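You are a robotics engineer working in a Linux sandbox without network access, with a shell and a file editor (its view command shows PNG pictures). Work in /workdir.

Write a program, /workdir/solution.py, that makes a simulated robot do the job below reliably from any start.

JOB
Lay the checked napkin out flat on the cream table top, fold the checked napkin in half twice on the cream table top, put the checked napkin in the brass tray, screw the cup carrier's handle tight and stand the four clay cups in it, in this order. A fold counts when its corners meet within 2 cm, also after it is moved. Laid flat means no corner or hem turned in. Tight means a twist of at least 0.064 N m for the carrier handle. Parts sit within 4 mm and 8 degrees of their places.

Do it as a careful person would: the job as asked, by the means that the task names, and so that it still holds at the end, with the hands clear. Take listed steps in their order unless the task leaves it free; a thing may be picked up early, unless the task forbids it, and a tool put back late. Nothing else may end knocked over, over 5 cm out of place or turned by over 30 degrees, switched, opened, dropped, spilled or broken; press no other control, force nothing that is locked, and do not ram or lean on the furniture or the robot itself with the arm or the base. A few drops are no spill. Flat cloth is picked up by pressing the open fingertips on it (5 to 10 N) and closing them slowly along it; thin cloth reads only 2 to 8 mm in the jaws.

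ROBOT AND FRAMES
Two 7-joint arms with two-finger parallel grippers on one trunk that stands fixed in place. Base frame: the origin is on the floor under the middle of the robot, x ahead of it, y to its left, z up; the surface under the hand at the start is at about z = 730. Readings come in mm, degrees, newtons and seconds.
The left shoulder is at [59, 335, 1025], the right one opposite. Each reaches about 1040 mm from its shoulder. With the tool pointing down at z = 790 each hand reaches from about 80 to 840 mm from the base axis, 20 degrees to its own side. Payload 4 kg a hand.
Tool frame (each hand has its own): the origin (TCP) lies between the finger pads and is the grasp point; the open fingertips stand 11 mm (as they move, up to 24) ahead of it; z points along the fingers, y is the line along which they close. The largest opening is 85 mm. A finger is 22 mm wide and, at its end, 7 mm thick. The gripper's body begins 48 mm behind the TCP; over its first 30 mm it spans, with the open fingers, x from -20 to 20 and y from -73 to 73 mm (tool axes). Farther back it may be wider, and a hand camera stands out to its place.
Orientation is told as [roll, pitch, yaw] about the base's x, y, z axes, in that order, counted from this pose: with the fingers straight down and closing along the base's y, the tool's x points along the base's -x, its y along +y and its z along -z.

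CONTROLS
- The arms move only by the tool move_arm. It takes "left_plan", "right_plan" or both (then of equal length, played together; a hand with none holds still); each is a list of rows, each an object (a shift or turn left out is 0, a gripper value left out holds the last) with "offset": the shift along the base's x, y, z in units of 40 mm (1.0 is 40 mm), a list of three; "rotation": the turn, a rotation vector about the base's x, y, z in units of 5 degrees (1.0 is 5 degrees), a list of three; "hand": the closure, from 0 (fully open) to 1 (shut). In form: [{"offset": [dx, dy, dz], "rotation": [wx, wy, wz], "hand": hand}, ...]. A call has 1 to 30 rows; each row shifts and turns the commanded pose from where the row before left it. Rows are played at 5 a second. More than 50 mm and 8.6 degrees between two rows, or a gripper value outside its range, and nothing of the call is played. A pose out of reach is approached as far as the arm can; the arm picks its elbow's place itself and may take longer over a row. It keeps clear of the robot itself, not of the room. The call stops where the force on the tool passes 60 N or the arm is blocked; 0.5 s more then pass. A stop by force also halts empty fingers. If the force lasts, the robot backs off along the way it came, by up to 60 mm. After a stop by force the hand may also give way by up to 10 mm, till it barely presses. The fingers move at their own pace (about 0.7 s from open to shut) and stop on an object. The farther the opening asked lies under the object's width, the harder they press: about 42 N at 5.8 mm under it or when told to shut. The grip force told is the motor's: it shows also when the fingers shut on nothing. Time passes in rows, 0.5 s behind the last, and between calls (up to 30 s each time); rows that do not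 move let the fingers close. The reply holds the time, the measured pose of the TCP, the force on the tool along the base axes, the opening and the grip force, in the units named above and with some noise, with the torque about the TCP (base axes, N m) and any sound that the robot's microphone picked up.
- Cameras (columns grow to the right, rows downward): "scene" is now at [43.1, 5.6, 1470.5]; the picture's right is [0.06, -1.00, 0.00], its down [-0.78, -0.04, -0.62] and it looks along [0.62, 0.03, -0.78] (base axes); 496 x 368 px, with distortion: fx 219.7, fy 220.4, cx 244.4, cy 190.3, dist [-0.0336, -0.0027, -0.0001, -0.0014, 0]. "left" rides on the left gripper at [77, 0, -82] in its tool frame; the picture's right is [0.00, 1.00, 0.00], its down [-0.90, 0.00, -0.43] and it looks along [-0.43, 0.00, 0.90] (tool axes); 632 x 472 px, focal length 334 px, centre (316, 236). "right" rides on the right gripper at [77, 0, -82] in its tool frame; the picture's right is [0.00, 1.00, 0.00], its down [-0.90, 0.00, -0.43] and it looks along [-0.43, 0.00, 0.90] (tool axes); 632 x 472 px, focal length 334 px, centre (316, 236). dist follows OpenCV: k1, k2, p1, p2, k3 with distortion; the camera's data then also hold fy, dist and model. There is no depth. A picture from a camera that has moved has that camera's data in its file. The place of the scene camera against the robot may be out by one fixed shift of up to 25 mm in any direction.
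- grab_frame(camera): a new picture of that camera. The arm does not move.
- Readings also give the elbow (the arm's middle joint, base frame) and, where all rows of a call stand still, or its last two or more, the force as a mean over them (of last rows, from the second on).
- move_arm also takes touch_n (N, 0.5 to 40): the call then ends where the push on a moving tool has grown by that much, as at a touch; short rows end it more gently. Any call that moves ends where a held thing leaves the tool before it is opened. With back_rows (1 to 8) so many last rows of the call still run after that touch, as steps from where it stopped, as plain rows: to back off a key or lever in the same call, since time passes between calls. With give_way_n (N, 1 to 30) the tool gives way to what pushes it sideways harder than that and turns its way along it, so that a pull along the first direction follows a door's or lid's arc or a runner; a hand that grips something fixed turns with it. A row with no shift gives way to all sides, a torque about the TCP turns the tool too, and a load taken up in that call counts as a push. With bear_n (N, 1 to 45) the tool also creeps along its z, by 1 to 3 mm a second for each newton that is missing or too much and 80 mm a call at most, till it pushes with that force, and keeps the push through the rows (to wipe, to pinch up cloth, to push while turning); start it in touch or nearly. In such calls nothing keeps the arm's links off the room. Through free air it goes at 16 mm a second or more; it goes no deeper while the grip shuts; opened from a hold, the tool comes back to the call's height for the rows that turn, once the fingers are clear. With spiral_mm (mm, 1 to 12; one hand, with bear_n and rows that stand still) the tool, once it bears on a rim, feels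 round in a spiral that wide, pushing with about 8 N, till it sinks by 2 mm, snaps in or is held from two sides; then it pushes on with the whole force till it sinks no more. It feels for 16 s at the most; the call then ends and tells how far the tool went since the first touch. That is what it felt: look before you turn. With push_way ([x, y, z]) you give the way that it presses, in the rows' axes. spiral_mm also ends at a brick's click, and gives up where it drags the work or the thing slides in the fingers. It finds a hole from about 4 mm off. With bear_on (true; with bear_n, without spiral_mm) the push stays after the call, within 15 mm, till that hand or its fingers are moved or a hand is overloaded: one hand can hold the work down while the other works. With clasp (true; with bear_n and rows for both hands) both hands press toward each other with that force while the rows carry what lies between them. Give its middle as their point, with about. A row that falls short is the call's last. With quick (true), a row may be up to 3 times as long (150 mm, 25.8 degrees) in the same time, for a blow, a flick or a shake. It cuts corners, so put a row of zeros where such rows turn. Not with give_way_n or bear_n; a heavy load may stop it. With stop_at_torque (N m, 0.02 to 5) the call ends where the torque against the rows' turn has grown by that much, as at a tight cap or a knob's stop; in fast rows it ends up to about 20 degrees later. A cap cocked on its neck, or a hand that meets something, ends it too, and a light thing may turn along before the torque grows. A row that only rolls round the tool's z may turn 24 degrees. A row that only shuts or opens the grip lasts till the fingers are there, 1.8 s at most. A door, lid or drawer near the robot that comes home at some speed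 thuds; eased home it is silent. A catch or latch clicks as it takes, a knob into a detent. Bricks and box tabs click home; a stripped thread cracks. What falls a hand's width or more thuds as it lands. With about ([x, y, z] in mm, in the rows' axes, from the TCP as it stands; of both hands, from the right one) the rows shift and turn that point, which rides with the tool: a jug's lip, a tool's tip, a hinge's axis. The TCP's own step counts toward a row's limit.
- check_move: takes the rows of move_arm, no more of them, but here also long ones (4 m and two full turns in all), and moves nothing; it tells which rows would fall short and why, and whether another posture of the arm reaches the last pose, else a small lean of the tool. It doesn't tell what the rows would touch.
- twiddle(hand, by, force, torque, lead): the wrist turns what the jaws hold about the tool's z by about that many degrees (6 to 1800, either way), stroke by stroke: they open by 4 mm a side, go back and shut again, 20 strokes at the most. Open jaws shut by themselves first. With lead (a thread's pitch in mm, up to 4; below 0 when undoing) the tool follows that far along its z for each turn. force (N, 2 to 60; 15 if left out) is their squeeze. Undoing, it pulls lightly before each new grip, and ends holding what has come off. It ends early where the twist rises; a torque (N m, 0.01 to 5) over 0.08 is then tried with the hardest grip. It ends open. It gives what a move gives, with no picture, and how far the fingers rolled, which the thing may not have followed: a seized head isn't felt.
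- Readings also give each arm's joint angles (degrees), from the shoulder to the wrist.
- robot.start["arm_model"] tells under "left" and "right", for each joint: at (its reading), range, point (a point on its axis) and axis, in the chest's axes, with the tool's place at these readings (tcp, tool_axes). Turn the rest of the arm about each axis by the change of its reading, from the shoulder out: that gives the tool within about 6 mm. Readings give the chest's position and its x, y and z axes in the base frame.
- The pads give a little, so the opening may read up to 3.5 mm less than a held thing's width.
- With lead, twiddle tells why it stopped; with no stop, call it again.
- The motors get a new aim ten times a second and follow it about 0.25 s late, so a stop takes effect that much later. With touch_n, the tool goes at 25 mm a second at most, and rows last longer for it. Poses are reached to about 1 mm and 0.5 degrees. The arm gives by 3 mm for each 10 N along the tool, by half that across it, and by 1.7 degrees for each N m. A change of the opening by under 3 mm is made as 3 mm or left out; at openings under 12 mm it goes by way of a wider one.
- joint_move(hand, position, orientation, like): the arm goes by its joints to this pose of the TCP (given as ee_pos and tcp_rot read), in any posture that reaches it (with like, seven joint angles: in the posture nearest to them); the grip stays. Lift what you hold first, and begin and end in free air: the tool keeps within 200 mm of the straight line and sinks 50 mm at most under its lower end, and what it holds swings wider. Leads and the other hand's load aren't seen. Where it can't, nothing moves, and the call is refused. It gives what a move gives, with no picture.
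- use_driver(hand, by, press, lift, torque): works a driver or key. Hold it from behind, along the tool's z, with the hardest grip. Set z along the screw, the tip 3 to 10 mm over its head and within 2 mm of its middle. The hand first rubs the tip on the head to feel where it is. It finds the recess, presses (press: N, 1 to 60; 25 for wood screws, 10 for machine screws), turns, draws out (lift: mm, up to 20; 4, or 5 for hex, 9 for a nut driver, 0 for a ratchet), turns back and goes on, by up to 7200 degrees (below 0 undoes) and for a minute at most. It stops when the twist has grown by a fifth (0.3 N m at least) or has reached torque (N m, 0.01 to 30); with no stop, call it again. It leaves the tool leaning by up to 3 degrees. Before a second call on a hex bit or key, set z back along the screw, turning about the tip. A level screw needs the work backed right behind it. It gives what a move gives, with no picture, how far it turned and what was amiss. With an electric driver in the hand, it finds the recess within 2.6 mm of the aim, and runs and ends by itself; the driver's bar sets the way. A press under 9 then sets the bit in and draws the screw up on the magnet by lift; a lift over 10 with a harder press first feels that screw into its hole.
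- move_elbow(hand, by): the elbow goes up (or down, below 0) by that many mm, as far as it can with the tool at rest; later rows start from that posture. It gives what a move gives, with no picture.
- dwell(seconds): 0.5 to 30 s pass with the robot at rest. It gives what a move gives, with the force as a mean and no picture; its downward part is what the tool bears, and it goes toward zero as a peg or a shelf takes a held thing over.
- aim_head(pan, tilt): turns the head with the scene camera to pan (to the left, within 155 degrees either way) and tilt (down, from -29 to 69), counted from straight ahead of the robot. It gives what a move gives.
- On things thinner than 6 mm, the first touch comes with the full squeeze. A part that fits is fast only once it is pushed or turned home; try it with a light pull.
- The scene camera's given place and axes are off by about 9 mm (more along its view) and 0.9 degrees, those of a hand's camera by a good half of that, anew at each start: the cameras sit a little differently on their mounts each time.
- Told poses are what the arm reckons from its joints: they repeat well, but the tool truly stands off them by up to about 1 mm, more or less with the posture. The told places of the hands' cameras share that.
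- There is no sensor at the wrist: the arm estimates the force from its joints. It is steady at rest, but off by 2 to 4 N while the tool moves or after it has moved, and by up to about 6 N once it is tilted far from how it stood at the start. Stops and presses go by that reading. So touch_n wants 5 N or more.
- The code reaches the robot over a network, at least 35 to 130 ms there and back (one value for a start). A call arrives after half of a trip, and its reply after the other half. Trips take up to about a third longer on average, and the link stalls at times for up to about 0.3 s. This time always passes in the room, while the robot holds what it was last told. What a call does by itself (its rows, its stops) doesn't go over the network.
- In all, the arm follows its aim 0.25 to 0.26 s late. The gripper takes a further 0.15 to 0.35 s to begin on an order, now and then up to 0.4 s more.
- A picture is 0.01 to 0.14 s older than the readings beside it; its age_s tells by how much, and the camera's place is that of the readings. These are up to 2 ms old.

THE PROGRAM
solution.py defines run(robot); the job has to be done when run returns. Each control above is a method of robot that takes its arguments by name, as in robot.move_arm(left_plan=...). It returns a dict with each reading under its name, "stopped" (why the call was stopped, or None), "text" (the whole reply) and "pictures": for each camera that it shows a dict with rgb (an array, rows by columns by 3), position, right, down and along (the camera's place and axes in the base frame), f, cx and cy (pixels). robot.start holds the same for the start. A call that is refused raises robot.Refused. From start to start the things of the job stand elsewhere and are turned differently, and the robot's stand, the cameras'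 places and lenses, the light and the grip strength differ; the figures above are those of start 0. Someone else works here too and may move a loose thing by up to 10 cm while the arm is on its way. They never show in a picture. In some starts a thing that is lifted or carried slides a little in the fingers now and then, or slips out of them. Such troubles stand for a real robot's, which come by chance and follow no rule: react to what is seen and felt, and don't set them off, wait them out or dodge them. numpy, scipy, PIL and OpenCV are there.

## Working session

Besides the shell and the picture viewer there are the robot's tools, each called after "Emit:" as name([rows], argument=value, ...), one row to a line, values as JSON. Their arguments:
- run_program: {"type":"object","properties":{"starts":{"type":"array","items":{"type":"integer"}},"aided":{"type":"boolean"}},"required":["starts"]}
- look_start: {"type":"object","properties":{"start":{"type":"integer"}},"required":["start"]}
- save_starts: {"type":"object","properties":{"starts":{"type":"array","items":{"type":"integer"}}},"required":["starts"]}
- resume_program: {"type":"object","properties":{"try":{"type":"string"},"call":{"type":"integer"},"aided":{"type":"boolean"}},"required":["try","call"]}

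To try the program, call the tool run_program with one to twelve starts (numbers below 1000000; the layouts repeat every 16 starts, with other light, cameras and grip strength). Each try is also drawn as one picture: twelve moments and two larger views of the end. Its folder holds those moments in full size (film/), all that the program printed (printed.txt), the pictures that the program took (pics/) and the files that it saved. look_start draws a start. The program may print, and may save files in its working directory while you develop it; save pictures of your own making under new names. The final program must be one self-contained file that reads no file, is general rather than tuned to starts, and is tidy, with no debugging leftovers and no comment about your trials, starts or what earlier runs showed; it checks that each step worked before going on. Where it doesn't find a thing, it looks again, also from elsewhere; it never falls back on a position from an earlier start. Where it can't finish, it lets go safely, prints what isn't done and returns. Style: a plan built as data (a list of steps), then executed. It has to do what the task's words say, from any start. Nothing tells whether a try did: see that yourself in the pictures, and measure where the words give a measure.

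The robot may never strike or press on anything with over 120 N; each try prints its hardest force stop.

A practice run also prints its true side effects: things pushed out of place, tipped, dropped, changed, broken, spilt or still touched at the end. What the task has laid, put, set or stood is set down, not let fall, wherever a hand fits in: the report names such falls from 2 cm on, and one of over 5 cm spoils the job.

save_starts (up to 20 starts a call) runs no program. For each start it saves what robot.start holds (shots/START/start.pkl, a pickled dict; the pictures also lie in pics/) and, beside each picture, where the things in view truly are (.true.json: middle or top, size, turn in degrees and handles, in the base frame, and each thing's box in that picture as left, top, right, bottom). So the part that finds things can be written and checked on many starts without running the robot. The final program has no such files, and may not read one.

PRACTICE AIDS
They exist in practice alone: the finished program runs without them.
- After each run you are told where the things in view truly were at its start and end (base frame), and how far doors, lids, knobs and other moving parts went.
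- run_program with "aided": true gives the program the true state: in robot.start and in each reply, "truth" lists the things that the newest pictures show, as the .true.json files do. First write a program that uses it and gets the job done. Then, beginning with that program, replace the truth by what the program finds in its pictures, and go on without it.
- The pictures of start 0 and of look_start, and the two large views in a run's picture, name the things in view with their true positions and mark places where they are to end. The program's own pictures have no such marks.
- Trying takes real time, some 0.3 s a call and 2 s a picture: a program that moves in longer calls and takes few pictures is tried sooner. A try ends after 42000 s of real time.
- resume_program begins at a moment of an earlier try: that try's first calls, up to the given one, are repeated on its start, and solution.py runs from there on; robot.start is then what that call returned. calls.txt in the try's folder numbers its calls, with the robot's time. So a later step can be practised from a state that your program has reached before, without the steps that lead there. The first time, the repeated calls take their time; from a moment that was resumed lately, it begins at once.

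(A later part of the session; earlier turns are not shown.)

```bash
cd /workdir; cat src/cell.py src/carrier.py src/job.py
```

```text
from find import *

# --- The table and what stands on it ---
CLEAR_Z = 915.0                             # fingertips this high pass over everything
WALL_ROOM = 150.0                           # this far from the wall at the table's left edge, a hand turns freely
BACK_ZONE = np.array([95.0, -10.0])         # a leaflet leans back behind this point (from the table's middle)
BACK_SLOPE = 54.0
GLANCES = np.array([[0, 0, 0], [-60, 50, 30], [40, -70, 50], [-40, -110, 20], [30, 120, 40]], float)


def column(foot, radius, height):
    """Points on an upright cylinder."""
    return (foot + radius * circle(24) + np.linspace(0, height, 9)[:, None, None] * UP).reshape(-1, 3)


def rim(middle, yaw, side, height):
    """Points on the upper edges and the lower corners of a square thing."""
    corners = rectangle(at_height(middle, TABLE_Z + height), yaw, side, side)
    return np.vstack([np.linspace(corners, np.roll(corners, 1, axis=0), 25).reshape(-1, 3), corners - height * UP])


class Cell:
    """What is known of the table, and the ways to find out more and to move over it."""

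    def __init__(self, rig):
        self.rig = rig
        self.mounts, self.tints = {}, {}
        self.table = self.tray = self.tray_home = self.carrier = self.handle = self.napkin = None
        self.cups = []
        self.folds, self.refolds, self.folded_away = 0, 0, False
        self.last_look = None

    def at(self, x, y, height=0.0):
        """A point counted from the table's middle."""
        return self.table + [x, y, height]

    def wall(self):
        return self.table[1] + TABLE_HALF[1]

    def look(self, side):
        picture = self.rig.call("grab_frame", camera=side)["pictures"][side]
        self.last_look = Look(picture, self.mounts[side], self.rig.pose(side), self.rig.width(side), self.tints.get(side))
        self.tints[side] = self.last_look.table_tint
        return self.last_look

    def search(self, what, finder, side, target, height, others=None):
        """Looks down on the target, then from elsewhere, till the finder finds its thing."""
        for glance in GLANCES:
            spot = at_height(target + glance, target[2])
            spot[1] = min(spot[1], self.wall() - 105) if side == LEFT else spot[1]
            self.travel({side: looking(side, spot, height + glance[2]), **(others or {})})
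            found = finder(self.look(side))
            if found is not None:
                return found
        raise Trouble(f"{what} cannot be found")

    def resting(self, side):
        """Where a hand waits, out of the other's way and view."""
        return reachable(side, Pose(self.at(-170, 260 if side == LEFT else -300, 290), 180, width=OPEN))

    def withdraw(self, side):
        """Takes a hand that has worked close to the other one to its rest, so that the elbow stays up."""
        pose = self.rig.pose(side)
        self.rig.reach(Leg({side: reachable(side, pose.but(tip=at_height(pose.tip, max(pose.tip[2], CLEAR_Z + 50))))}))
        if self.rig.swing(side, self.resting(side)):
            raise Trouble(f"the {side} arm was stopped on its way to rest")

    def travel(self, goals, over=CLEAR_Z):
        """Takes the hands to their goals, crossing the table no lower than `over` and away from the wall."""
        def raised(poses, limit=np.inf):
            tips = {side: np.clip(pose.tip, [-np.inf, -np.inf, over], [np.inf, limit, np.inf]) for side, pose in poses.items()}
            return Leg({side: pose if (tips[side] == pose.tip).all() else reachable(side, pose.but(tip=tips[side]))
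                        for side, pose in poses.items()}, rows=0)

        now = {side: self.rig.pose(side) for side in goals}
        turning = LEFT in goals and abs(wrap(goals[LEFT].yaw - now[LEFT].yaw)) > 15
        limit = self.wall() - WALL_ROOM if turning else np.inf
        self.rig.reach(raised(now), raised(now, limit), raised(goals, limit), raised(goals), Leg(goals))

    def things(self, but=None):
        """The points of each thing that stands about, but for the one at `but`."""
        upright = [(cup, CUP_RADIUS, CUP_HEIGHT) for cup in self.cups] + [(self.handle, HANDLE_RADIUS, HANDLE_HEIGHT)]
        return [rim(*self.carrier, 2 * CARRIER_HALF, CARRIER_TOP), rim(*self.tray, TRAY_SIDE, TRAY_RIM)] + [
            column(*thing) for thing in upright if thing[0] is not None and (but is None or apart(thing[0], but) > 20)]

    def clearance(self, pose, width, but=None):
        """How near the hand comes to the wall, the leaflet, the things and, behind its fingers, the table."""
        blocks = hand_corners(pose, width) - self.table
        x, y, z = blocks.reshape(-1, 3).T
        slope = np.radians(BACK_SLOPE)
        leaflet = np.maximum(BACK_ZONE[1] - y, z * np.cos(slope) - (x - BACK_ZONE[0]) * np.sin(slope))
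        return min(hand_distance(pose, width, np.vstack(self.things(but))), leaflet.min(),
                   TABLE_HALF[1] - y.max(), blocks[2:, :, 2].min())

    def note_standing(self, look):
        """Takes over what the look shows of the carrier, its handle and the cups; True if all are known."""
        self.carrier = find_carrier(look, self.table) or self.carrier
        handle = find_handle(look, self.table)
        self.handle = self.handle if handle is None else handle
        self.note_cups(look, find_cups(look, self.table))
        return True if self.carrier and self.handle is not None and len(self.cups) == 4 else None

    def note_cups(self, look, cups):
        """Keeps the cups known before, unless the look shows that they are gone."""
        self.cups = (cups + [old for old in self.cups if all(apart(old, cup) > 45 for cup in cups)
                             and not shows_table(look, old + CUP_HEIGHT * UP, CUP_RADIUS - 8)])[:4]


def calibrate(cell):
    """Finds how the hand cameras sit on their mounts."""
    rig = cell.rig
    for side in (LEFT, RIGHT):
        mount = find_mount(rig.robot.start["pictures"][side], rig.pose(side))
        cell.mounts[side] = np.zeros(6) if mount is None else mount


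def survey(cell):
    """Finds the table and the things that stand on it."""
    right, left = np.array([470.0, -280.0, TABLE_Z]), np.array([560.0, 300.0, TABLE_Z])
    for side, target in ((LEFT, left), (RIGHT, right)):
        if cell.rig.swing(side, looking(side, target, 470)):
            raise Trouble(f"the {side} arm was stopped on its way to look")
    cell.table = cell.search("the table", find_table, RIGHT, right, 470)
    cell.search("the carrier with its handle and cups", cell.note_standing, LEFT, cell.at(-60, 270), 500,
                {RIGHT: looking(RIGHT, cell.at(-70, -250), 470)})


def slide_tray(cell, near, route):
    """Takes the tray, which is near that point, by its near rim and slides it through the places (middle and yaw)
    that the route gives for it."""
    def grip(place, height, width=None):
        middle, yaw = place
        return {RIGHT: reachable(RIGHT, Pose(at_height(middle - (TRAY_SIDE / 2 - 1.5) * heading(yaw), TABLE_Z + height),
                                             yaw + 90, width=width), heading(yaw))}

    rig = cell.rig
    cell.tray = cell.search("the tray", lambda look: find_tray(look, cell.table), RIGHT, near, 470)
    before, places = cell.last_look, route(cell.tray)
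    place, yaw = places[-1]
    if apart(cell.tray[0], place) < 12 and abs(cell.tray[1] - yaw) < 4:
        return
    cell.travel(grip(cell.tray, 70, 36))
    if has_moved("brass", before, cell.look(RIGHT), grip(cell.tray, TRAY_RIM)[RIGHT].tip):
        raise Trouble("the tray has been moved")
    rig.reach(Leg(grip(cell.tray, 10), speed=150), Leg(grip(cell.tray, 10, SHUT)))
    if not 1 < rig.width(RIGHT) < 8:
        raise Trouble("the tray's rim is not in the jaws")
    rig.reach(*(Leg(grip(stop, 10), speed=160) for stop in places), Leg(grip((place, yaw), 10)),
              Leg(grip((place, yaw), 10, 30)), Leg(grip((place, yaw), 70)))
    cell.tray = (place, yaw)


def park_tray(cell):
    def back_corner(tray):
        cell.tray_home = cell.tray_home or tray
        corner = cell.at(192, -345)
        return [(at_height([tray[0][0], corner[1]], TABLE_Z), 0.0)] * bool(tray[0][1] > corner[1] + 100) + [(corner, 0.0)]

    slide_tray(cell, cell.tray[0] if cell.tray else cell.at(-70, -250), back_corner)


def return_tray(cell):
    slide_tray(cell, cell.tray[0], lambda tray: [cell.tray_home])
from scipy.optimize import linear_sum_assignment

from cell import *

# --- The carrier, its handle and the cups ---
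STUD_TOP, THREAD_START, THREAD_PITCH = 46.0, 37.0, 1.0
STROKE_YAW, STROKE, MOST_STROKES = 225.0, 130.0, 20
SEATING_TWIST, TIGHT_TWIST = 0.06, 0.15     # N m
NEAREST_CARRIER, SLANT, IMPOSSIBLE = 366.0, 41.0, -100.0


@dataclass(frozen=True)
class Grip:
    """How the left hand takes a kind of thing: the grip's height over the thing's foot, how far
    the fingertips go beyond that, the opening, the width when held, and the leans that will do."""
    height: float
    depth: float
    opening: float
    width: float
    leans: tuple

    def pose(self, foot, yaw, lean):
        pose = Pose(foot + self.height * UP, yaw, lean * heading(yaw), self.opening)
        return pose.shifted(self.depth * pose.axes()[:, 2])

    def holds(self, rig):
        return abs(rig.width(LEFT) - self.width) < 4.5


BY_STUD = Grip(CARRIER_TOP + 5, 0.0, 30.0, 6.0, (0, 6, -6))
BY_KNOB = Grip(KNOB_MIDDLE, 12.0, 50.0, 2 * HANDLE_RADIUS, (0, -6, -12, 12))
BY_RIM = Grip(CUP_HEIGHT - 2, TCP_TO_TIP, 72.0, 2 * CUP_RADIUS - 2, (0, 6, 12, 18, 24, -6, -12, -18))


def ease(cell, pose, but):
    """How easily the left arm takes the pose. Its elbow swings out toward the wall as the wrist rolls clockwise."""
    joints = posture(LEFT, pose)
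    if not joints or abs(joints[6]) > 160:
        return IMPOSSIBLE
    swivel, lift = np.radians(joints[:2])
    elbow = SHOULDER[LEFT][1] - UPPER_ARM * np.sin(lift) * np.sin(swivel) + 0.6 * joints[6]
    room = min(cell.clearance(pose, pose.width, but), cell.wall() - 78 - elbow)
    return min(room, 14) - abs(joints[6]) / 40 - np.linalg.norm(pose.lean) / 8 if room > 2 else IMPOSSIBLE


def best_yaw(cell, grip, foot, lean, but):
    """The ease of the best pose to hold a thing at that foot with that lean, and the pose."""
    poses = [grip.pose(foot, yaw, lean) for yaw in range(0, 360, 10)]
    return max(((ease(cell, pose, but), pose) for pose in poses), key=lambda option: option[0])


def plan_transfer(cell, grip, sources, targets):
    """Shares the targets out among the sources; returns the easiest pair with its two poses."""
    but = sources[0] if len(sources) == 1 else None
    picks = [[best_yaw(cell, grip, foot, lean, foot) for lean in grip.leans] for foot in sources]
    places = [[best_yaw(cell, grip, foot, lean, but) for lean in grip.leans] for foot in targets]
    worths = np.array([[[a[0] + b[0] for a, b in zip(pick, place)] for place in places] for pick in picks])
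    i, j = max(zip(*linear_sum_assignment(worths.max(2), maximize=True)), key=lambda pair: worths[pair].max())
    pick, place = (poses[worths[i, j].argmax()][1] for poses in (picks[i], places[j]))
    if worths[i, j].max() < IMPOSSIBLE / 2:
        raise Trouble(f"there is no room for the hand at {np.round(sources[i][:2]).tolist()}")
    return sources[i], targets[j], pick, place.but(width=None)


def above(pose, mm):
    return {LEFT: reachable(LEFT, pose.shifted(mm * UP))}


def take(cell, grip, foot, pose, finder):
    """Grips the thing at that foot, after a last look by the finder. Returns the pose that holds it."""
    rig = cell.rig
    cell.travel(above(pose, 70))
    found = finder(cell.look(LEFT))
    if found is None or apart(found, foot) > 9:
        raise Trouble("it does not stand where it was seen")
    pose = pose.shifted(at_height(found - foot, 0))
    rig.reach(Leg(above(pose, 45)), Leg({LEFT: pose}, speed=100), Leg({LEFT: pose.but(width=SHUT)}))
    if not grip.holds(rig):
        let_off(cell, grip)
        raise Trouble("it is not in the jaws")
    return pose.but(width=None)


def let_off(cell, grip, rise=70):
    pose = cell.rig.pose(LEFT).but(width=grip.opening - 2)
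    cell.rig.move(Leg({LEFT: pose}), Leg({LEFT: pose}, rows=2), Leg(above(pose, rise), speed=160))


def lower(cell, pose):
    """Lowers the held thing till it bears on something; returns how far above the pose that was."""
    if not cell.rig.move(Leg({LEFT: pose.shifted(-12 * UP)}, speed=25), touch_n=5):
        return -np.inf
    return cell.rig.pose(LEFT).tip[2] - pose.tip[2]


def put_back(cell, grip, pick):
    """Stands the thing, if it is still held, where it was taken."""
    if grip.holds(cell.rig):
        cell.travel(above(pick, 25), over=pick.tip[2] + 170)
        lower(cell, pick)
        let_off(cell, grip)


def plan_righting(cell, shape, height, middle, yaw):
    """The grip for a lying thing, that far from its foot, and the poses to pick it,
    to lay it on a free spot, to take it there at a slant and to hold it upright."""
    radius = np.interp(height, *shape.T)
    swing = 90 - np.degrees(np.arctan((shape[-1, 1] - shape[0, 1]) / shape[-1, 0]))
    grip = Grip(radius, min(radius - 8.5, 12), 2 * radius + 20, 2 * radius + 1, (0, 12, -12, 24, -24))
    point = middle + (height - shape[-1, 0] / 2) * heading(yaw)
    worth, way, lean = max((ease(cell, grip.pose(point, yaw + 90 + 90 * way, lean), None), way, lean)
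                           for way in (1, -1) for lean in grip.leans)
    options = [[grip.pose(spot, turn, lean), grip.pose(spot, turn, way * SLANT),
                grip.pose(spot + (height - radius) * UP, turn, way * (SLANT - swing))]
               for spot in (cell.at(x, y) for x in (-160, -100) for y in (-40, 30)) for turn in range(0, 360, 15)]
    worths = [sum(ease(cell, pose, None) for pose in poses) for poses in options]
    if min(worth, max(worths)) < IMPOSSIBLE / 2:
        raise Trouble("there is no room for the hand at the thing that lies on its side")
    return grip, grip.pose(point, yaw + 90 + 90 * way, lean), *options[np.argmax(worths)]


def stand_up(cell, shape, height, near):
    """Stands the thing that lies near that point on its foot; returns where."""
    rig = cell.rig
    middle, yaw = cell.search("the fallen thing", lambda look: find_lying(look, cell.table, shape, cell.things()), LEFT, near, 320)
    grip, pick, laid, slanted, upright = plan_righting(cell, shape, height, middle, yaw)
    take(cell, grip, middle, pick, lambda look: middle)
    cell.travel(above(laid.but(width=None), 12))
    lower(cell, laid.but(width=None))
    rig.reach(Leg({LEFT: laid}), Leg({LEFT: laid}, rows=2), Leg({LEFT: slanted}), Leg({LEFT: slanted.but(width=SHUT)}))
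    slanted, upright = slanted.but(width=None), upright.but(width=None)
    rig.reach(Leg(above(slanted, height + 10), speed=150), Leg(above(upright, 20)))
    if not grip.holds(rig) or abs(lower(cell, upright)) > 12:
        raise Trouble("the fallen thing does not stand on its foot")
    free = rig.pose(LEFT).but(width=grip.opening)
    rig.reach(Leg({LEFT: free}), Leg({LEFT: free}, rows=3), Leg({LEFT: free.shifted(-45 * free.axes()[:, 2])}, speed=120),
              Leg({LEFT: Pose(at_height(free.tip, CLEAR_Z), free.yaw)}))
    return at_height(upright.tip - grip.depth * upright.axes()[:, 2], TABLE_Z)


def see_carrier(cell):
    """Finds the carrier; True if its handle stands on it."""
    cell.carrier = cell.search("the carrier", lambda look: find_carrier(look, cell.table), LEFT,
                               cell.carrier[0] + [30, -70, CARRIER_TOP], 340, {RIGHT: cell.resting(RIGHT)})
    foot = cell.carrier[0] + THREAD_START * UP
    mounted = shows_foot(cell.last_look, foot)
    cell.handle = foot if mounted else cell.handle
    return mounted


def draw_carrier(cell):
    """Slides the carrier a little where the wall or the arm's own shoulder would be too near for the hand."""
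    cell.travel({LEFT: looking(LEFT, cell.at(-60, 270), 500), RIGHT: cell.resting(RIGHT)})
    cell.note_standing(cell.look(LEFT))
    mounted = see_carrier(cell)
    middle, yaw = cell.carrier
    shift = np.clip(middle, [NEAREST_CARRIER, -np.inf, 0], [np.inf, cell.wall() - WALL_ROOM + 4, np.inf]) - middle
    if np.linalg.norm(shift) < 8:
        return
    grip, foot = (BY_KNOB, cell.handle) if mounted else (BY_STUD, middle)
    _, _, pick, _ = plan_transfer(cell, grip, [foot], [foot + shift])
    pick = take(cell, grip, foot, pick, lambda look: (follow_carrier(look, cell.carrier) or [None])[0])
    cell.rig.reach(Leg({LEFT: pick.shifted(shift)}, speed=60), Leg({LEFT: pick.shifted(shift)}))
    let_off(cell, grip)
    cell.carrier = (middle + shift, yaw)
    see_carrier(cell)
    if apart(cell.carrier[0], middle + shift) > 10:
        raise Trouble("the carrier has not come along")


def see_handle(cell):
    """Finds the loose handle, and stands it up if it has fallen."""
    def note(look):
        cell.handle = find_handle(look, cell.table)
        return [None] if cell.handle is not None else find_lying(look, cell.table, HANDLE_SHAPE, cell.things())

    near = cell.at(0, 220) if cell.handle is None else at_height(cell.handle, TABLE_Z)
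    for _ in range(3):
        lying = cell.search("the handle", note, LEFT, near - [110, 0, 0], 420)[0]
        if lying is None:
            return
        near = stand_up(cell, HANDLE_SHAPE, KNOB_MIDDLE, lying)
    raise Trouble("the handle does not stay upright")


def set_handle(cell):
    """Stands the handle on the carrier's stud."""
    if see_carrier(cell):
        return
    see_handle(cell)
    foot, _, pick, place = plan_transfer(cell, BY_KNOB, [cell.handle], [cell.carrier[0] + THREAD_START * UP])
    pick = take(cell, BY_KNOB, foot, pick, lambda look: find_handle(look, cell.table))
    try:
        cell.travel(above(place, 18), over=pick.tip[2] + CUP_HEIGHT + 20)
        carrier = follow_carrier(cell.look(LEFT), cell.carrier)
        if not carrier or not BY_KNOB.holds(cell.rig):
            raise Trouble("the handle is not over the stud")
        place, cell.carrier = place.shifted(carrier[0] - cell.carrier[0]), carrier
        cell.rig.reach(Leg(above(place, 15), rows=2))
        if lower(cell, place) > 5:
            cell.rig.call("move_arm", left_plan=[{}] * 5, bear_n=8, spiral_mm=6, push_way=[0, 0, -1])
        cell.look(LEFT)
        if abs(cell.rig.pose(LEFT).tip[2] - place.tip[2]) > 4:
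            raise Trouble("the handle does not go onto the stud")
    except Trouble:
        put_back(cell, BY_KNOB, pick)
        raise
    cell.handle = at_height(cell.carrier[0] + cell.rig.pose(LEFT).tip - place.tip, TABLE_Z + THREAD_START)
    let_off(cell, BY_KNOB, 0)


def twist_borne(cell):
    """Turns the handle on a little, pressing the carrier onto the table; returns the twist that it then bears."""
    rig = cell.rig
    rig.call("move_arm", left_plan=[{"hand": 1.0}])
    loaded = rig.call("move_arm", left_plan=[{}] * 2 + [{"rotation": [0, 0, -0.3]}] * 4, bear_n=4)["left_wrist_torque"][2]
    return loaded - rig.call("move_arm", left_plan=[{"hand": closure(BY_KNOB.width + 14)}])["left_wrist_torque"][2]


def tighten(cell):
    """Turns the handle in short strokes, which keep the elbow off the wall, till it bears a good twist."""
    rig = cell.rig
    start = BY_KNOB.pose(cell.handle, STROKE_YAW, 0).but(width=BY_KNOB.width + 14)
    if apart(rig.pose(LEFT).tip, start.tip) > 10:
        cell.travel(above(start, 50))
    for _ in range(MOST_STROKES):
        rig.reach(Leg({LEFT: start}))
        stopped = rig.call("twiddle", hand=LEFT, by=STROKE, lead=THREAD_PITCH, torque=SEATING_TWIST)["stopped"]
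        if stopped and twist_borne(cell) > TIGHT_TWIST:
            return let_off(cell, BY_KNOB)
    raise Trouble("the handle does not come tight")


def holes(cell):
    middle, yaw = cell.carrier
    return [middle + HOLE_OUT * heading(yaw + angle) + CUP_SEAT * UP for angle in (45, 135, 225, 315)]


def see_cups(cell):
    """Finds all four cups upright, or else returns where one lies on its side."""
    def note(look):
        cell.carrier = follow_carrier(look, cell.carrier) or find_carrier(look, cell.table) or cell.carrier
        cell.handle = cell.carrier[0] + THREAD_START * UP
        cell.note_cups(look, [hole for hole in holes(cell) if hole_filled(look, hole)]
                       + [cup for cup in find_cups(look, cell.table) if apart(cup, cell.carrier[0]) > CARRIER_HALF + 20])
        return [None] if len(cell.cups) == 4 else find_lying(look, cell.table, CUP_SHAPE, cell.things())

    middle = at_height(np.mean(cell.cups + 2 * [cell.carrier[0]], axis=0), TABLE_Z)
    cell.cups = []
    return cell.search("one of the cups", note, LEFT, middle, 480)[0]


def loose_cups(cell):
    return [cup for cup in cell.cups if cup[2] < TABLE_Z + 1]


def stand_cup(cell):
    """Stands one of the loose cups in one of the empty holes."""
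    empty = [hole for hole in holes(cell) if all(apart(cup, hole) > 20 for cup in cell.cups)]
    foot, hole, pick, place = plan_transfer(cell, BY_RIM, loose_cups(cell), empty)
    pick = take(cell, BY_RIM, foot, pick, lambda look: follow_cup(look, foot))
    try:
        cell.travel(above(place, 36), over=pick.tip[2] + THREAD_START + HANDLE_HEIGHT + 12)
        cell.carrier = follow_carrier(cell.look(LEFT), cell.carrier) or cell.carrier
        if not BY_RIM.holds(cell.rig):
            raise Trouble("the cup has slipped out of the hand")
        planned, hole = hole, min(holes(cell), key=lambda other: apart(other, hole))
        place = place.shifted(hole - planned)
        cell.rig.reach(Leg(above(place, 33)))
        if not -8 < lower(cell, place) < 14:
            raise Trouble("the cup does not go into its hole")
    except Trouble:
        put_back(cell, BY_RIM, pick)
        raise
    let_off(cell, BY_RIM)
    cell.cups = [hole if cup is foot else cup for cup in cell.cups]


def stand_cups(cell):
    """Goes on till a look shows all four cups in the carrier."""
    for _ in range(5):
        lying = see_cups(cell)
        if lying is not None:
            cell.cups.append(stand_up(cell, CUP_SHAPE, 44, lying))
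        elif not loose_cups(cell):
            return
        while lying is None and loose_cups(cell):
            stand_cup(cell)
    raise Trouble("a cup does not stay in the carrier")
from carrier import *
from cloth import *

# --- The job ---


def let_go(cell):
    """Sets down what is still held, opens the hands and lifts them off the table."""
    rig = cell.rig
    if cell.table is None:
        return
    for side in (LEFT, RIGHT):
        with suppress(Trouble):
            if has_cloth(rig, side) and not cell.folded_away:
                put_down(cell, side)
            pose = rig.pose(side)
            if rig.reading[f"{side}_grasp_force"] > 3 and rig.width(side) > MOST_CLOTH:
                rig.move(Leg({side: pose.but(tip=at_height(pose.tip, TABLE_Z))}, speed=25), touch_n=5)
    with suppress(Trouble):
        free = {side: rig.pose(side).but(width=min(max(rig.width(side) + 12, 28), OPEN)) for side in (LEFT, RIGHT)}
        rig.move(Leg(free), Leg(free, rows=3), Leg({side: reachable(side, pose.but(
            tip=at_height(pose.tip, max(pose.tip[2], CLEAR_Z + 50)))) for side, pose in free.items()}))
    for side in (LEFT, RIGHT):
        if abs(rig.reading[f"{side}_joint angles"][2]) > 50 or rig.reading[f"{side}_joint angles"][5] < 0:
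            with suppress(Trouble):
                rig.swing(side, cell.resting(side))


def clear_hands(cell):
    cell.travel({side: cell.resting(side) for side in (LEFT, RIGHT)})


@dataclass(frozen=True)
class Step:
    """The action raises Trouble unless it finds its aim reached. After that, `resume` tells
    with which action to go on; without one, the same action is tried again."""
    aim: str
    action: callable
    tries: int = 4
    resume: callable = None


PLAN = [
    Step("find how the hand cameras sit", calibrate),
    Step("find the table and the things on it", survey),
    Step("loosen the napkin", loosen),
    Step("make room for the napkin", park_tray),
    Step("lay the napkin out flat", lay_flat, 3, lambda cell: loosen),
    Step("fold the napkin in half", fold_first, 4, napkin_needs),
    Step("fold the napkin in half again", fold_second, 4, napkin_needs),
    Step("draw the tray up", fetch_tray),
    Step("put the napkin in the tray", put_in_tray, 4, napkin_needs),
    Step("slide the tray back to its place", return_tray),
    Step("make room round the carrier", draw_carrier),
    Step("stand the handle on the carrier's stud", set_handle, 6),
    Step("screw the handle tight", tighten, 4, lambda cell: set_handle),
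    Step("stand the four cups in the carrier", stand_cups, 10),
    Step("take the hands clear", clear_hands),
]


def execute(cell, plan):
    actions = [step.action for step in plan]
    failures, index, resume = [0] * len(plan), 0, None
    while index < len(plan):
        try:
            index, resume = actions.index(resume(cell)) if resume else index, None
            plan[index].action(cell)
            index += 1
        except (Trouble, ValueError, cv2.error) as trouble:
            print(f"Could not {plan[index].aim}: {trouble}.")
            let_go(cell)
            failures[index] += 1
            resume = plan[index].resume
            if failures[index] == plan[index].tries:
                print("Not done: " + "; ".join(step.aim for step in plan[index:-1]) + ".")
                return
    print("The job is done.")


def run(robot):
    execute(Cell(Rig(robot)), PLAN)
```

```bash
cd /workdir; cat src/cloth.py
```

```text
from cell import *

# --- The napkin ---
HEM_SPAN, BUNDLE_SPAN, TAUT_DIAGONAL = 295.0, 330.0, 462.0
FOLD_OPENING = 38.0
PRESS_CREEP = 1.7       # a hand that presses on the table gives way outward
PINCH_FORCE, SMOOTH_FORCE, FIRM_GRIP = 7.0, 4.0, 24.0
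LEAST_CLOTH, STIFF_RIDGE, MOST_CLOTH = 0.5, 5.0, 16.0
AWAY, TOWARD = 1, -1
# Ways to lay a hem: where it ends (x from the table's middle), and the path as (mm before the end, height, speed).
HEM_LAYS = {AWAY: (35, [(380, 350, 240), (380, 170, 200), (120, 60, 200), (0, 5, 140)]),
            TOWARD: (-277, [(430, 350, 240), (430, 325, 100), (260, 250, 200), (60, 60, 200), (0, 4, 120)])}
DRAPE = [(235, 195, 240), (235, 165, 100), (124, 119, 200), (45, 30, 200), (0, 7, 110)]
SCOOP_OPENING, SCOOP_BITE, SCOOP_LEAN, OVER_RIM = 36.0, 26.0, 12.0, 40.0
SECOND_INSETS, NUDGE = (9, 24), (18, 1)
MOST_LAYS, MOST_NOTCH = 7, 14.0


@dataclass(frozen=True)
class Bite:
    """How a corner is pinched: the opening, how far inside the corner, and the push on the table."""
    opening: float
    inset: float
    force: float


CORNER_BITE, WIDE_BITE = Bite(30, 17, PINCH_FORCE), Bite(38, 21, PINCH_FORCE)
STROKE_BITE, TOP_LAYER_BITE = Bite(30, 29, SMOOTH_FORCE), Bite(20, 27, SMOOTH_FORCE)


@dataclass(frozen=True)
class Hold:
    """Two hands on one cloth: how far apart they are, and their yaws counted from the line right to left."""
    span: float
    yaws: tuple

    def poses(self, middle, line=90.0, width=None, lean=None):
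        """With a lean, the hands lean only that way and no farther than they can."""
        return {side: reachable(side, Pose(middle + sign * self.span / 2 * heading(line), line + yaw,
                                           np.zeros(3) if lean is None else lean, width), None if lean is None else unit(lean))
                for side, sign, yaw in zip((LEFT, RIGHT), (1, -1), self.yaws)}

    def path(self, end, lead, points, line=90.0):
        return [Leg(self.poses(end - back * lead + height * UP, line, lean=-slant[0] * lead if any(slant) else None), speed)
                for back, height, speed, *slant in points]


def each(sides, rows):
    return {f"{side}_plan": rows for side in sides}


def lane(cell):
    """The y of the napkin's middle at which it keeps clear of what stands on the left."""
    limits = [cell.table[1] - 115, cell.handle[1] - 255, cell.carrier[0][1] - 310] + [cup[1] - 230 for cup in cell.cups]
    return max(min(limits), cell.table[1] - 220)


def see_napkin(cell, near=None, height=490):
    """Finds the napkin, at first looking from that high over the point or over the napkin's lane."""
    def whole(look):
        napkin = find_napkin(look, cell.table, near[2] + 2)
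        return napkin if napkin and napkin.whole else None

    near = at_height([cell.table[0] - 100, lane(cell)], TABLE_Z) if near is None else near
    cell.napkin = cell.search("the napkin", whole, RIGHT, near, height, {LEFT: cell.resting(LEFT)})
    cell.note_standing(cell.last_look)
    return cell.napkin


def over(poses, height):
    return {side: pose.but(tip=at_height(pose.tip, TABLE_Z + height)) for side, pose in poses.items()}


def hover(cell, poses, aim=None):
    """Brings these hands over the napkin and checks that it still lies where it was seen last. If there is
    an aim, each hand looks from close by, and aim(side, look) tells where its fingertips are to go."""
    before = cell.last_look
    cell.travel({side: reachable(side, pose) for side, pose in over(poses, 60).items()})
    for side in [side for side in (RIGHT, LEFT) if side in poses][:2 if aim else 1]:
        if has_moved("red", before, cell.look(side), over(poses, 1)[side].tip):
            raise Trouble("the napkin has been moved")
        if aim:
            tip = aim(side, cell.last_look)
            poses = {**poses, side: poses[side].but(tip=tip - PRESS_CREEP * heading(azimuth(tip - SHOULDER[side])))}
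    return poses


def press_on(rig, poses, force, height=3.0):
    """Presses the fingertips of these hovering hands on the napkin."""
    rig.reach(Leg(over(poses, 20), speed=140), Leg(over(poses, height), speed=140))
    rig.call("move_arm", bear_n=force, **each(poses, [{}] * 4))


def pinch(rig, poses, force=PINCH_FORCE):
    press_on(rig, poses, force)
    shut(rig, poses)


def shut(rig, sides, force=FIRM_GRIP, width=STIFF_RIDGE):
    """Shuts these hands on the cloth. Jaws that stopped before it gave way hold it with less than that force
    or stay wider apart than that, so they ease off and shut again."""
    rig.call("move_arm", **each(sides, [{"hand": 1.0}]))
    for ease in (3.5, 3.5, 8, 12):
        weak = [side for side in sides if has_cloth(rig, side)
                and (rig.reading[f"{side}_grasp_force"] < force or rig.width(side) > width)]
        if weak:
            rig.call("move_arm", **{f"{side}_plan": [{"hand": closure(rig.width(side) + ease)}, {"hand": 1.0}] for side in weak})
    if not all(has_cloth(rig, side) for side in sides):
        raise Trouble("the jaws have not caught the napkin")


def has_cloth(rig, side):
    return LEAST_CLOTH < rig.width(side) < MOST_CLOTH


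def holds(rig):
    return has_cloth(rig, LEFT) and has_cloth(rig, RIGHT)


def corner_grips(cell, side, corner, turn, bite=CORNER_BITE):
    """The poses to pinch the corner if the hand is to turn by that much afterwards, each after its worth."""
    grips = []
    for flip, slant, lean in product((0, 180), (0, 25, -25), (0, 12, -12, 24, -24)):
        yaw = azimuth(corner.inward) + flip + slant
        with suppress(Trouble):
            pose = Pose(corner.tip + bite.inset * corner.inward, yaw, lean * heading(yaw), bite.opening)
            pose = reachable(side, pose, heading(yaw))
            pose = pose.shifted(np.clip(0.7 * (pose.lean @ corner.inward), 0, 9) * corner.inward)
            roll = (yaw - arm_azimuth(side, pose)) % 360
            room = min(cell.clearance(pose, bite.opening), 12)
            if room > 2 and 15 < roll < 345 and 30 < roll + turn < 330:
                grips.append(((room - 12) / 6 - abs(slant) / 100 - abs(lean) / 100 - abs(roll + turn - 180) / 600, pose))
    return grips


def best_grip(cell, side, corner, bite):
    return max(corner_grips(cell, side, corner, 0, bite), key=lambda grip: grip[0], default=(0, None))[1]


def choose_corners(cell, napkin, last_lead, shunned, bite):
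    """The poses to pinch the two corners that look most like the ends of a hem, and the way to lay that hem."""
    choices = []
    for left, right in permutations(napkin.corners(), 2):
        turn = wrap(90 - azimuth(left.tip - right.tip))
        outward = (left.tip + right.tip) / 2 - napkin.middle
        lead = AWAY if outward @ np.cross(left.tip - right.tip, UP) > 0 else TOWARD
        whole_hem = apart(left.tip, right.tip) > NAPKIN_SIDE - 22
        worth = pair_score(left, right) + (0.7 * (lead != last_lead) if napkin.spread < 0.8
                                           else 0.5 * (lead == AWAY) + whole_hem * (1 + 2 * (abs(turn) < 45)))
        worth -= 0.7 * sum(apart(corner.tip, spot) < 40 for corner in (left, right) for spot in shunned) ** 2
        if apart(left.tip, right.tip) > 170 and abs(turn) < 100:
            choices.append((worth, left, right, lead, turn))
    best, chosen = -np.inf, None
    for worth, left, right, lead, turn in sorted(choices, key=lambda choice: -choice[0]):
        if worth < best:
            break
        for first, second in product(corner_grips(cell, LEFT, left, turn, bite),
                                     corner_grips(cell, RIGHT, right, turn, bite)):
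            poses = {LEFT: first[1], RIGHT: second[1]}
            if worth + first[0] + second[0] > best and hands_apart(poses) > 30:
                best, chosen = worth + first[0] + second[0], (poses, lead)
    if not chosen:
        raise Trouble("no two corners of the napkin can be taken")
    return chosen


def lay_hem(cell, poses, lead):
    """Lifts the pinched corners, draws the cloth taut between them and lays it down behind them."""
    rig = cell.rig
    between = poses[LEFT].tip - poses[RIGHT].tip
    hold = Hold(np.linalg.norm(between) - 15, tuple(poses[side].yaw - azimuth(between) for side in (LEFT, RIGHT)))
    x, points = HEM_LAYS[lead]
    end = at_height([cell.table[0] + x, lane(cell)], TABLE_Z)
    lifted = at_height([cell.table[0] - 170, lane(cell)], TABLE_Z + 340)
    middle = poses[RIGHT].tip + between / 2
    rig.reach(Leg(hold.poses(middle + [-20, -25, 150], azimuth(between)), speed=200), Leg(hold.poses(lifted)))
    if hold.span < HEM_SPAN - 15:
        wide = replace(hold, span=BUNDLE_SPAN if cell.napkin.spread < 0.3 else HEM_SPAN)
        taut = rig.move(Leg(wide.poses(lifted), speed=18), touch_n=5)
        hold = replace(hold, span=apart(rig.pose(LEFT).tip, rig.pose(RIGHT).tip) - 8) if taut else wide
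    elif hold.span < HEM_SPAN + 15:
        hold = replace(hold, span=HEM_SPAN)
    if not holds(rig):
        raise Trouble("the napkin has slipped out of a hand")
    rig.reach(*hold.path(end, lead * heading(0), points))
    spread_corners(rig, 7)


def spread_corners(rig, by):
    """Opens the jaws while they press on the hem's ends and move apart, which flattens what they had gathered."""
    outward = unit(rig.pose(LEFT).tip - rig.pose(RIGHT).tip) * [1, 1, 0]
    rig.call("move_arm", bear_n=SMOOTH_FORCE, **{
        f"{side}_plan": [{}, {}, {"offset": (sign * by * outward / 40).tolist(), "hand": closure(CORNER_BITE.opening)}, {}, {}]
        for side, sign in ((LEFT, 1), (RIGHT, -1))})
    rig.reach(Leg({side: rig.pose(side).shifted(50 * UP) for side in (LEFT, RIGHT)}))


def is_open(napkin):
    """Whether no more than wrinkles are left."""
    return napkin.spread > 0.9 and side_lengths(napkin.quadrangle()).min() > NAPKIN_SIDE - 26 and napkin.blunt().max() < 11


def is_flat(napkin):
    return (napkin.spread > 0.935 and side_lengths(napkin.quadrangle()).min() > NAPKIN_SIDE - 19
            and napkin.blunt().max() < 9)


def next_stroke(cell):
    """The two places of the open napkin that most need stroking apart, and how far each; None if there are none."""
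    corners, quadrangle = cell.napkin.four_corners(), cell.napkin.quadrangle()
    diagonals = [apart(corners[index].tip, corners[index + 2].tip) for index in (0, 1)]
    for right, left in (quadrangle[[1, 2]], quadrangle[[0, 3]]):
        along = unit(left - right)
        inside = unit(cell.napkin.middle - (left + right) / 2)
        short = wrinkled_by(cell.last_look, (left + right) / 2 + 20 * inside, along)
        if short > 2.5 and is_flat(cell.napkin):
            return {LEFT: Corner(left + 27 * inside, -along), RIGHT: Corner(right + 27 * inside, along)}, 3 + short / 2
    if is_flat(cell.napkin) and np.ptp(diagonals) < 4:
        return None
    return (dict(zip((RIGHT, LEFT), corners[np.argmin(diagonals)::2])),
            3 + 0.42 * (max(*diagonals, TAUT_DIAGONAL) - min(diagonals)))


def smooth(cell):
    """Strokes the open napkin outward, along a wrinkled hem or its shorter diagonal, till it is flat and square."""
    rig = cell.rig
    for _ in range(5):
        ends, stroke = (is_open(cell.napkin) and next_stroke(cell)) or ({}, 0)
        poses = {side: best_grip(cell, side, corner, STROKE_BITE) for side, corner in ends.items()}
        if not ends or not all(poses.values()):
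            return
        press_on(rig, hover(cell, poses), SMOOTH_FORCE)
        rig.call("move_arm", bear_n=SMOOTH_FORCE, **{
            f"{side}_plan": [{"offset": (-stroke * corner.inward / 40).tolist()}, {}] for side, corner in ends.items()})
        rig.reach(Leg({side: rig.pose(side).shifted(50 * UP) for side in ends}))
        see_napkin(cell)


def put_down(cell, side):
    """Lets go with the other hand, and lays out what hangs from this one."""
    rig, other = cell.rig, RIGHT if side == LEFT else LEFT
    if rig.pose(side).tip[2] > TABLE_Z + 80:
        spot = at_height([cell.table[0], lane(cell) + (100 if side == LEFT else -60)], TABLE_Z + 10)
        rig.move(Leg({other: rig.pose(other).but(width=30)}, rows=4))
        rig.move(Leg({other: cell.resting(other), side: reachable(side, Pose(spot + [-250, 0, 250], 180))}),
                 Leg({side: reachable(side, Pose(spot, 180))}, speed=180))


def drop_hold(cell):
    """Lets go of the napkin, low over the table."""
    for side in (LEFT, RIGHT):
        if has_cloth(cell.rig, side):
            put_down(cell, side)
    cell.rig.move(Leg({side: cell.rig.pose(side).but(width=32) for side in (LEFT, RIGHT)}, rows=4))


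def open_packet(cell):
    """Opens the twice folded napkin like a book: the left hand turns the top corner over, the right hand
    takes the corner below it, and they lay out the hem between them."""
    rig, corner = cell.rig, cell.napkin.four_corners()[1]
    spot = corner.tip + TOP_LAYER_BITE.inset * corner.inward
    top, below = (reachable(side, Pose(spot, yaw, width=TOP_LAYER_BITE.opening), heading(yaw))
                  for side, yaw in ((LEFT, 298), (RIGHT, 165)))
    cell.travel({RIGHT: cell.resting(RIGHT)})
    pinch(rig, hover(cell, {LEFT: top}), TOP_LAYER_BITE.force)
    rig.reach(*(Leg({LEFT: reachable(LEFT, Pose(spot + way * heading(125) + height * UP, top.yaw))}, speed=150)
                for way, height in ((40, 65), (110, 85), (175, 55))))
    cell.travel(over({RIGHT: below}, 60))
    pinch(rig, {RIGHT: below}, TOP_LAYER_BITE.force)
    lay_hem(cell, {side: rig.pose(side) for side in (LEFT, RIGHT)}, AWAY)


def lay_flat(cell):
    """Lays one hem after the other and smooths the napkin till it is flat. Spots where laying did not help are
    shunned. After a miss the jaws take in more cloth; of a folded napkin they take the top layer alone."""
    lead, shunned, bite = TOWARD, [], CORNER_BITE
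    see_napkin(cell)
    if cell.folds:
        cell.folds, cell.refolds = 0, cell.refolds + 1
    smooth(cell)
    for _ in range(MOST_LAYS):
        before, poses = cell.napkin, {}
        if is_flat(before):
            return
        if is_folded(before, 1):
            bite = TOP_LAYER_BITE
            shunned = shunned or list(before.quadrangle()[2:])
        try:
            if is_folded(before, 2):
                open_packet(cell)
                lead = AWAY
            else:
                poses, way = choose_corners(cell, before, lead, shunned, bite)
                pinch(cell.rig, hover(cell, poses), bite.force)
                lay_hem(cell, poses, way)
                lead = way
            shunned, bite = [cell.rig.pose(side).tip for side in (LEFT, RIGHT)], CORNER_BITE
        except Trouble as trouble:
            print(f"Taking the napkin again: {trouble}.")
            shunned += [pose.tip for side, pose in poses.items() if not has_cloth(cell.rig, side)]
            bite = WIDE_BITE
            drop_hold(cell)
        shunned = shunned if see_napkin(cell).spread < before.spread + 0.1 else []
        smooth(cell)
    if not is_flat(cell.napkin):
        raise Trouble("the napkin does not lie flat")


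def shake_out(cell):
    """Lifts the napkin by the top layer's far right corner till it hangs loose, and lays it down behind the tray."""
    rig = cell.rig
    corners = see_napkin(cell, cell.napkin.middle).corners()
    grips = [(worth + corner.tip @ heading(-45) / 50, pose) for corner in corners
             for worth, pose in corner_grips(cell, RIGHT, corner, 0, TOP_LAYER_BITE)]
    if not grips:
        raise Trouble("no corner of the napkin can be taken")
    cell.travel({LEFT: cell.resting(LEFT)})
    pose = max(grips, key=lambda grip: grip[0])[1]
    pinch(rig, hover(cell, {RIGHT: pose}), TOP_LAYER_BITE.force)
    cell.folds, spot = 0, packet_place(cell)
    rig.reach(*(Leg({RIGHT: reachable(RIGHT, Pose(tip, pose.yaw))}, speed=200) for tip in (
        pose.tip + [-60, 40, 250], spot + [0, 0, 470], spot + [0, 0, 440], spot + [190, 0, 8])))
    drop_hold(cell)
    if touches_tray(cell, see_napkin(cell, spot + [80, 0, 0])) or is_folded(cell.napkin, 2):
        raise Trouble("the napkin has not come along")


def drape(cell, yaws, end, lead, line, points, nudge=UP):
    """Lifts the held line of the cloth till both sides hang, stands it at the end with them trailing, and lets go."""
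    rig = cell.rig
    left, right = rig.pose(LEFT).tip, rig.pose(RIGHT).tip
    hold = Hold(apart(left, right) - 1, yaws)
    rig.reach(Leg(hold.poses(at_height((left + right) / 2, TABLE_Z + 190), azimuth(left - right)), speed=200))
    if not holds(rig):
        raise Trouble("the napkin has slipped out of a hand")
    path = hold.path(end, lead, points, line)
    rig.reach(*path)
    let_stand(cell, path[-1].goals, nudge)


def let_stand(cell, poses, nudge=0 * UP):
    def shifted(by):
        return {side: pose.shifted(by).but(width=24) for side, pose in poses.items()}

    cell.rig.reach(Leg(shifted(0), rows=2), Leg(shifted(nudge * UP), rows=2), Leg(shifted(nudge), speed=50), Leg(shifted(nudge + 48 * UP)))


def long_drape(run):
    """A path on which hanging layers meet the table at a flat angle. The hands lean, so that the layers bend little."""
    return [(run, 195, 240, 45), (run, 168, 100, 45), (run - 125, 125, 200, 45), (run - 215, 45, 200, 30), (0, 7, 160, 12)]


def packet_place(cell):
    """Where the crease of the twice folded napkin is laid, with room for the tray before it."""
    return at_height([max(cell.table[0] - 77, 565), max(lane(cell) + 3, cell.table[1] - 130)], TABLE_Z)


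def pinch_middle(cell, yaws, insets, allowances=(0, 0)):
    """Pinches the line that halves the cloth between its near and far edge: left and right by the insets inside
    the edges, and by the allowances beyond it. The overview tells how that line lies to the stripes, and a
    close look where they are."""
    def aim(side, look):
        index, outward = (0, across) if side == LEFT else (1, -across)
        edge = find_edge(look, ends[index], outward)
        middle = to_stripe(look, edge - 15 * outward - beyond[index] * ahead, ahead, 9)
        return edge + (middle + allowances[index]) * ahead - insets[index] * outward

    corners = cell.napkin.quadrangle()
    beyond = [wider_margin(cell.last_look, corners) * STRIPE_OFF_MIDDLE] * 2
    ends = [cloth_middle(cell.last_look, corners, inset) for inset in (17, -17)]
    across = unit(ends[0] - ends[1])
    ahead = np.cross(across, UP)
    if cell.folds:
        between_layers = np.clip((corners[:2].mean(0) - ends[1]) @ ahead, -5, 5)
        beyond[1], ends[1] = beyond[1] + between_layers, ends[1] + between_layers * ahead
    hold = Hold(apart(*ends) + 2 * 17 - sum(insets), yaws)
    poses = hold.poses((ends[0] + ends[1] + (insets[1] - insets[0]) * across) / 2, azimuth(across), FOLD_OPENING)
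    pinch(cell.rig, hover(cell, poses, aim))


def is_folded(napkin, folds):
    """Whether the outline is that of the napkin after so many folds."""
    sides = side_lengths(napkin.box())[:2] - np.array([2 / folds, 1]) * NAPKIN_SIDE / 2
    return np.abs(sides).max() < 20 and napkin.spread > 0.85 / 2 ** folds


def corners_meet(napkin, folds):
    return is_folded(napkin, folds) and (folds == 1 or napkin.notch() < MOST_NOTCH)


def check_fold(cell, folds, near, height):
    if folds == 2:
        cell.withdraw(LEFT)
    if not corners_meet(see_napkin(cell, near, height), folds):
        raise Trouble("its corners do not meet")
    cell.folds = folds


def fold_first(cell):
    """Lifts the middle line, turns it to point ahead and lays the doubled napkin toward the left."""
    pinch_middle(cell, (180, 180), (9, 9))
    end = at_height([cell.table[0] - 123, lane(cell) + 105], TABLE_Z)
    drape(cell, (180, 180), end, heading(90), 0, DRAPE, np.array([0, *NUDGE]))
    check_fold(cell, 1, end - [0, 83, 0], 490)


def fold_second(cell):
    """Lifts the strip's middle, by the crease and by both layers, and lays it down toward the robot."""
    pinch_middle(cell, (180, 0), SECOND_INSETS, (2, 1))
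    if cell.rig.width(RIGHT) > STIFF_RIDGE:
        spread_corners(cell.rig, 0)
        raise Trouble("the jaws do not close on both its layers")
    end = packet_place(cell)
    drape(cell, (180, 0), end, heading(180), 90, long_drape(min(cell.table[0] + 290, 900) - end[0]))
    check_fold(cell, 2, end + [83, 0, 0], 340)


def fetch_tray(cell):
    """Draws the tray round to the near side of the folded napkin."""
    right, _, _, left = cell.napkin.quadrangle()
    place = at_height([min(left[0], right[0]) - TRAY_SIDE / 2 - 46, (left[1] + right[1]) / 2], TABLE_Z)
    slide_tray(cell, cell.tray[0], lambda tray: [(at_height([place[0], tray[0][1]], TABLE_Z), 0.0), (place, 0.0)])


def scoop(cell):
    """Pinches the folded napkin's crease. The finger on top stands still, so that no layer slides over another."""
    right, _, _, left = see_napkin(cell, cell.napkin.middle, 340).quadrangle()
    line = azimuth(left - right)
    inward = heading(line - 90)
    middle = (left + right) / 2 + 8 * heading(line) + (SCOOP_BITE - SCOOP_OPENING / 2) * inward
    poses = Hold(apart(left, right) - 34, (180, 0)).poses(middle, line, SCOOP_OPENING, SCOOP_LEAN * inward)
    if min(cell.clearance(pose, pose.width) for pose in poses.values()) < 1:
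        raise Trouble("the tray stands too near it")
    press_on(cell.rig, hover(cell, poses), PINCH_FORCE, 8)
    widths, step = np.linspace(SCOOP_OPENING, 2, int(SCOOP_OPENING / 3.5), retstep=True)
    rows = [{"offset": (-step / 2 * inward / 40).tolist(), "hand": closure(width)} for width in widths[1:]]
    cell.rig.call("move_arm", bear_n=PINCH_FORCE, **each(poses, rows + [{}]))
    shut(cell.rig, poses, 10, MOST_CLOTH)


def put_in_tray(cell):
    """Draws the folded napkin by its crease over the tray's rim, so low that its layers stay on one another."""
    rig, (middle, yaw) = cell.rig, cell.tray
    scoop(cell)
    held = {side: rig.pose(side) for side in (LEFT, RIGHT)}
    start = (held[LEFT].tip + held[RIGHT].tip) / 2

    def at(x, height):
        return {side: reachable(side, pose.shifted(at_height([x, start[1]], TABLE_Z + height) - start), heading(0))
                for side, pose in held.items()}

    rim, end = middle[0] + TRAY_SIDE / 2, middle[0] - 72
    rig.reach(Leg(at(start[0] - 12, OVER_RIM), speed=100), Leg(at(rim - 45, OVER_RIM), speed=100),
              Leg(at(end + 25, TRAY_FLOOR + 12), speed=100), Leg(at(end, TRAY_FLOOR + 7), speed=70))
    let_stand(cell, at(end, TRAY_FLOOR + 7))
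    check_fold(cell, 2, middle + TRAY_FLOOR * UP, 340)
    if np.abs(cell.napkin.outline - middle)[:, :2].max() > TRAY_SIDE / 2 - 4:
        raise Trouble("it lies on the tray's rim")
    cell.folded_away = True


def touches_tray(cell, napkin):
    middle, yaw = cell.tray
    return np.abs((napkin.outline - middle) @ np.c_[heading(yaw), heading(yaw + 90)]).max(1).min() < TRAY_SIDE / 2


def napkin_needs(cell):
    """The action that the napkin calls for as it lies now."""
    napkin = see_napkin(cell, cell.napkin.middle)
    if not cell.folds:
        return lay_flat if napkin.spread > 0.6 else loosen
    if corners_meet(napkin, cell.folds) and not touches_tray(cell, napkin):
        return fold_second if cell.folds == 1 else fetch_tray
    return loosen


def loosen(cell):
    """A napkin that has been worked on in vain is shaken out."""
    if cell.napkin:
        shake_out(cell)
```

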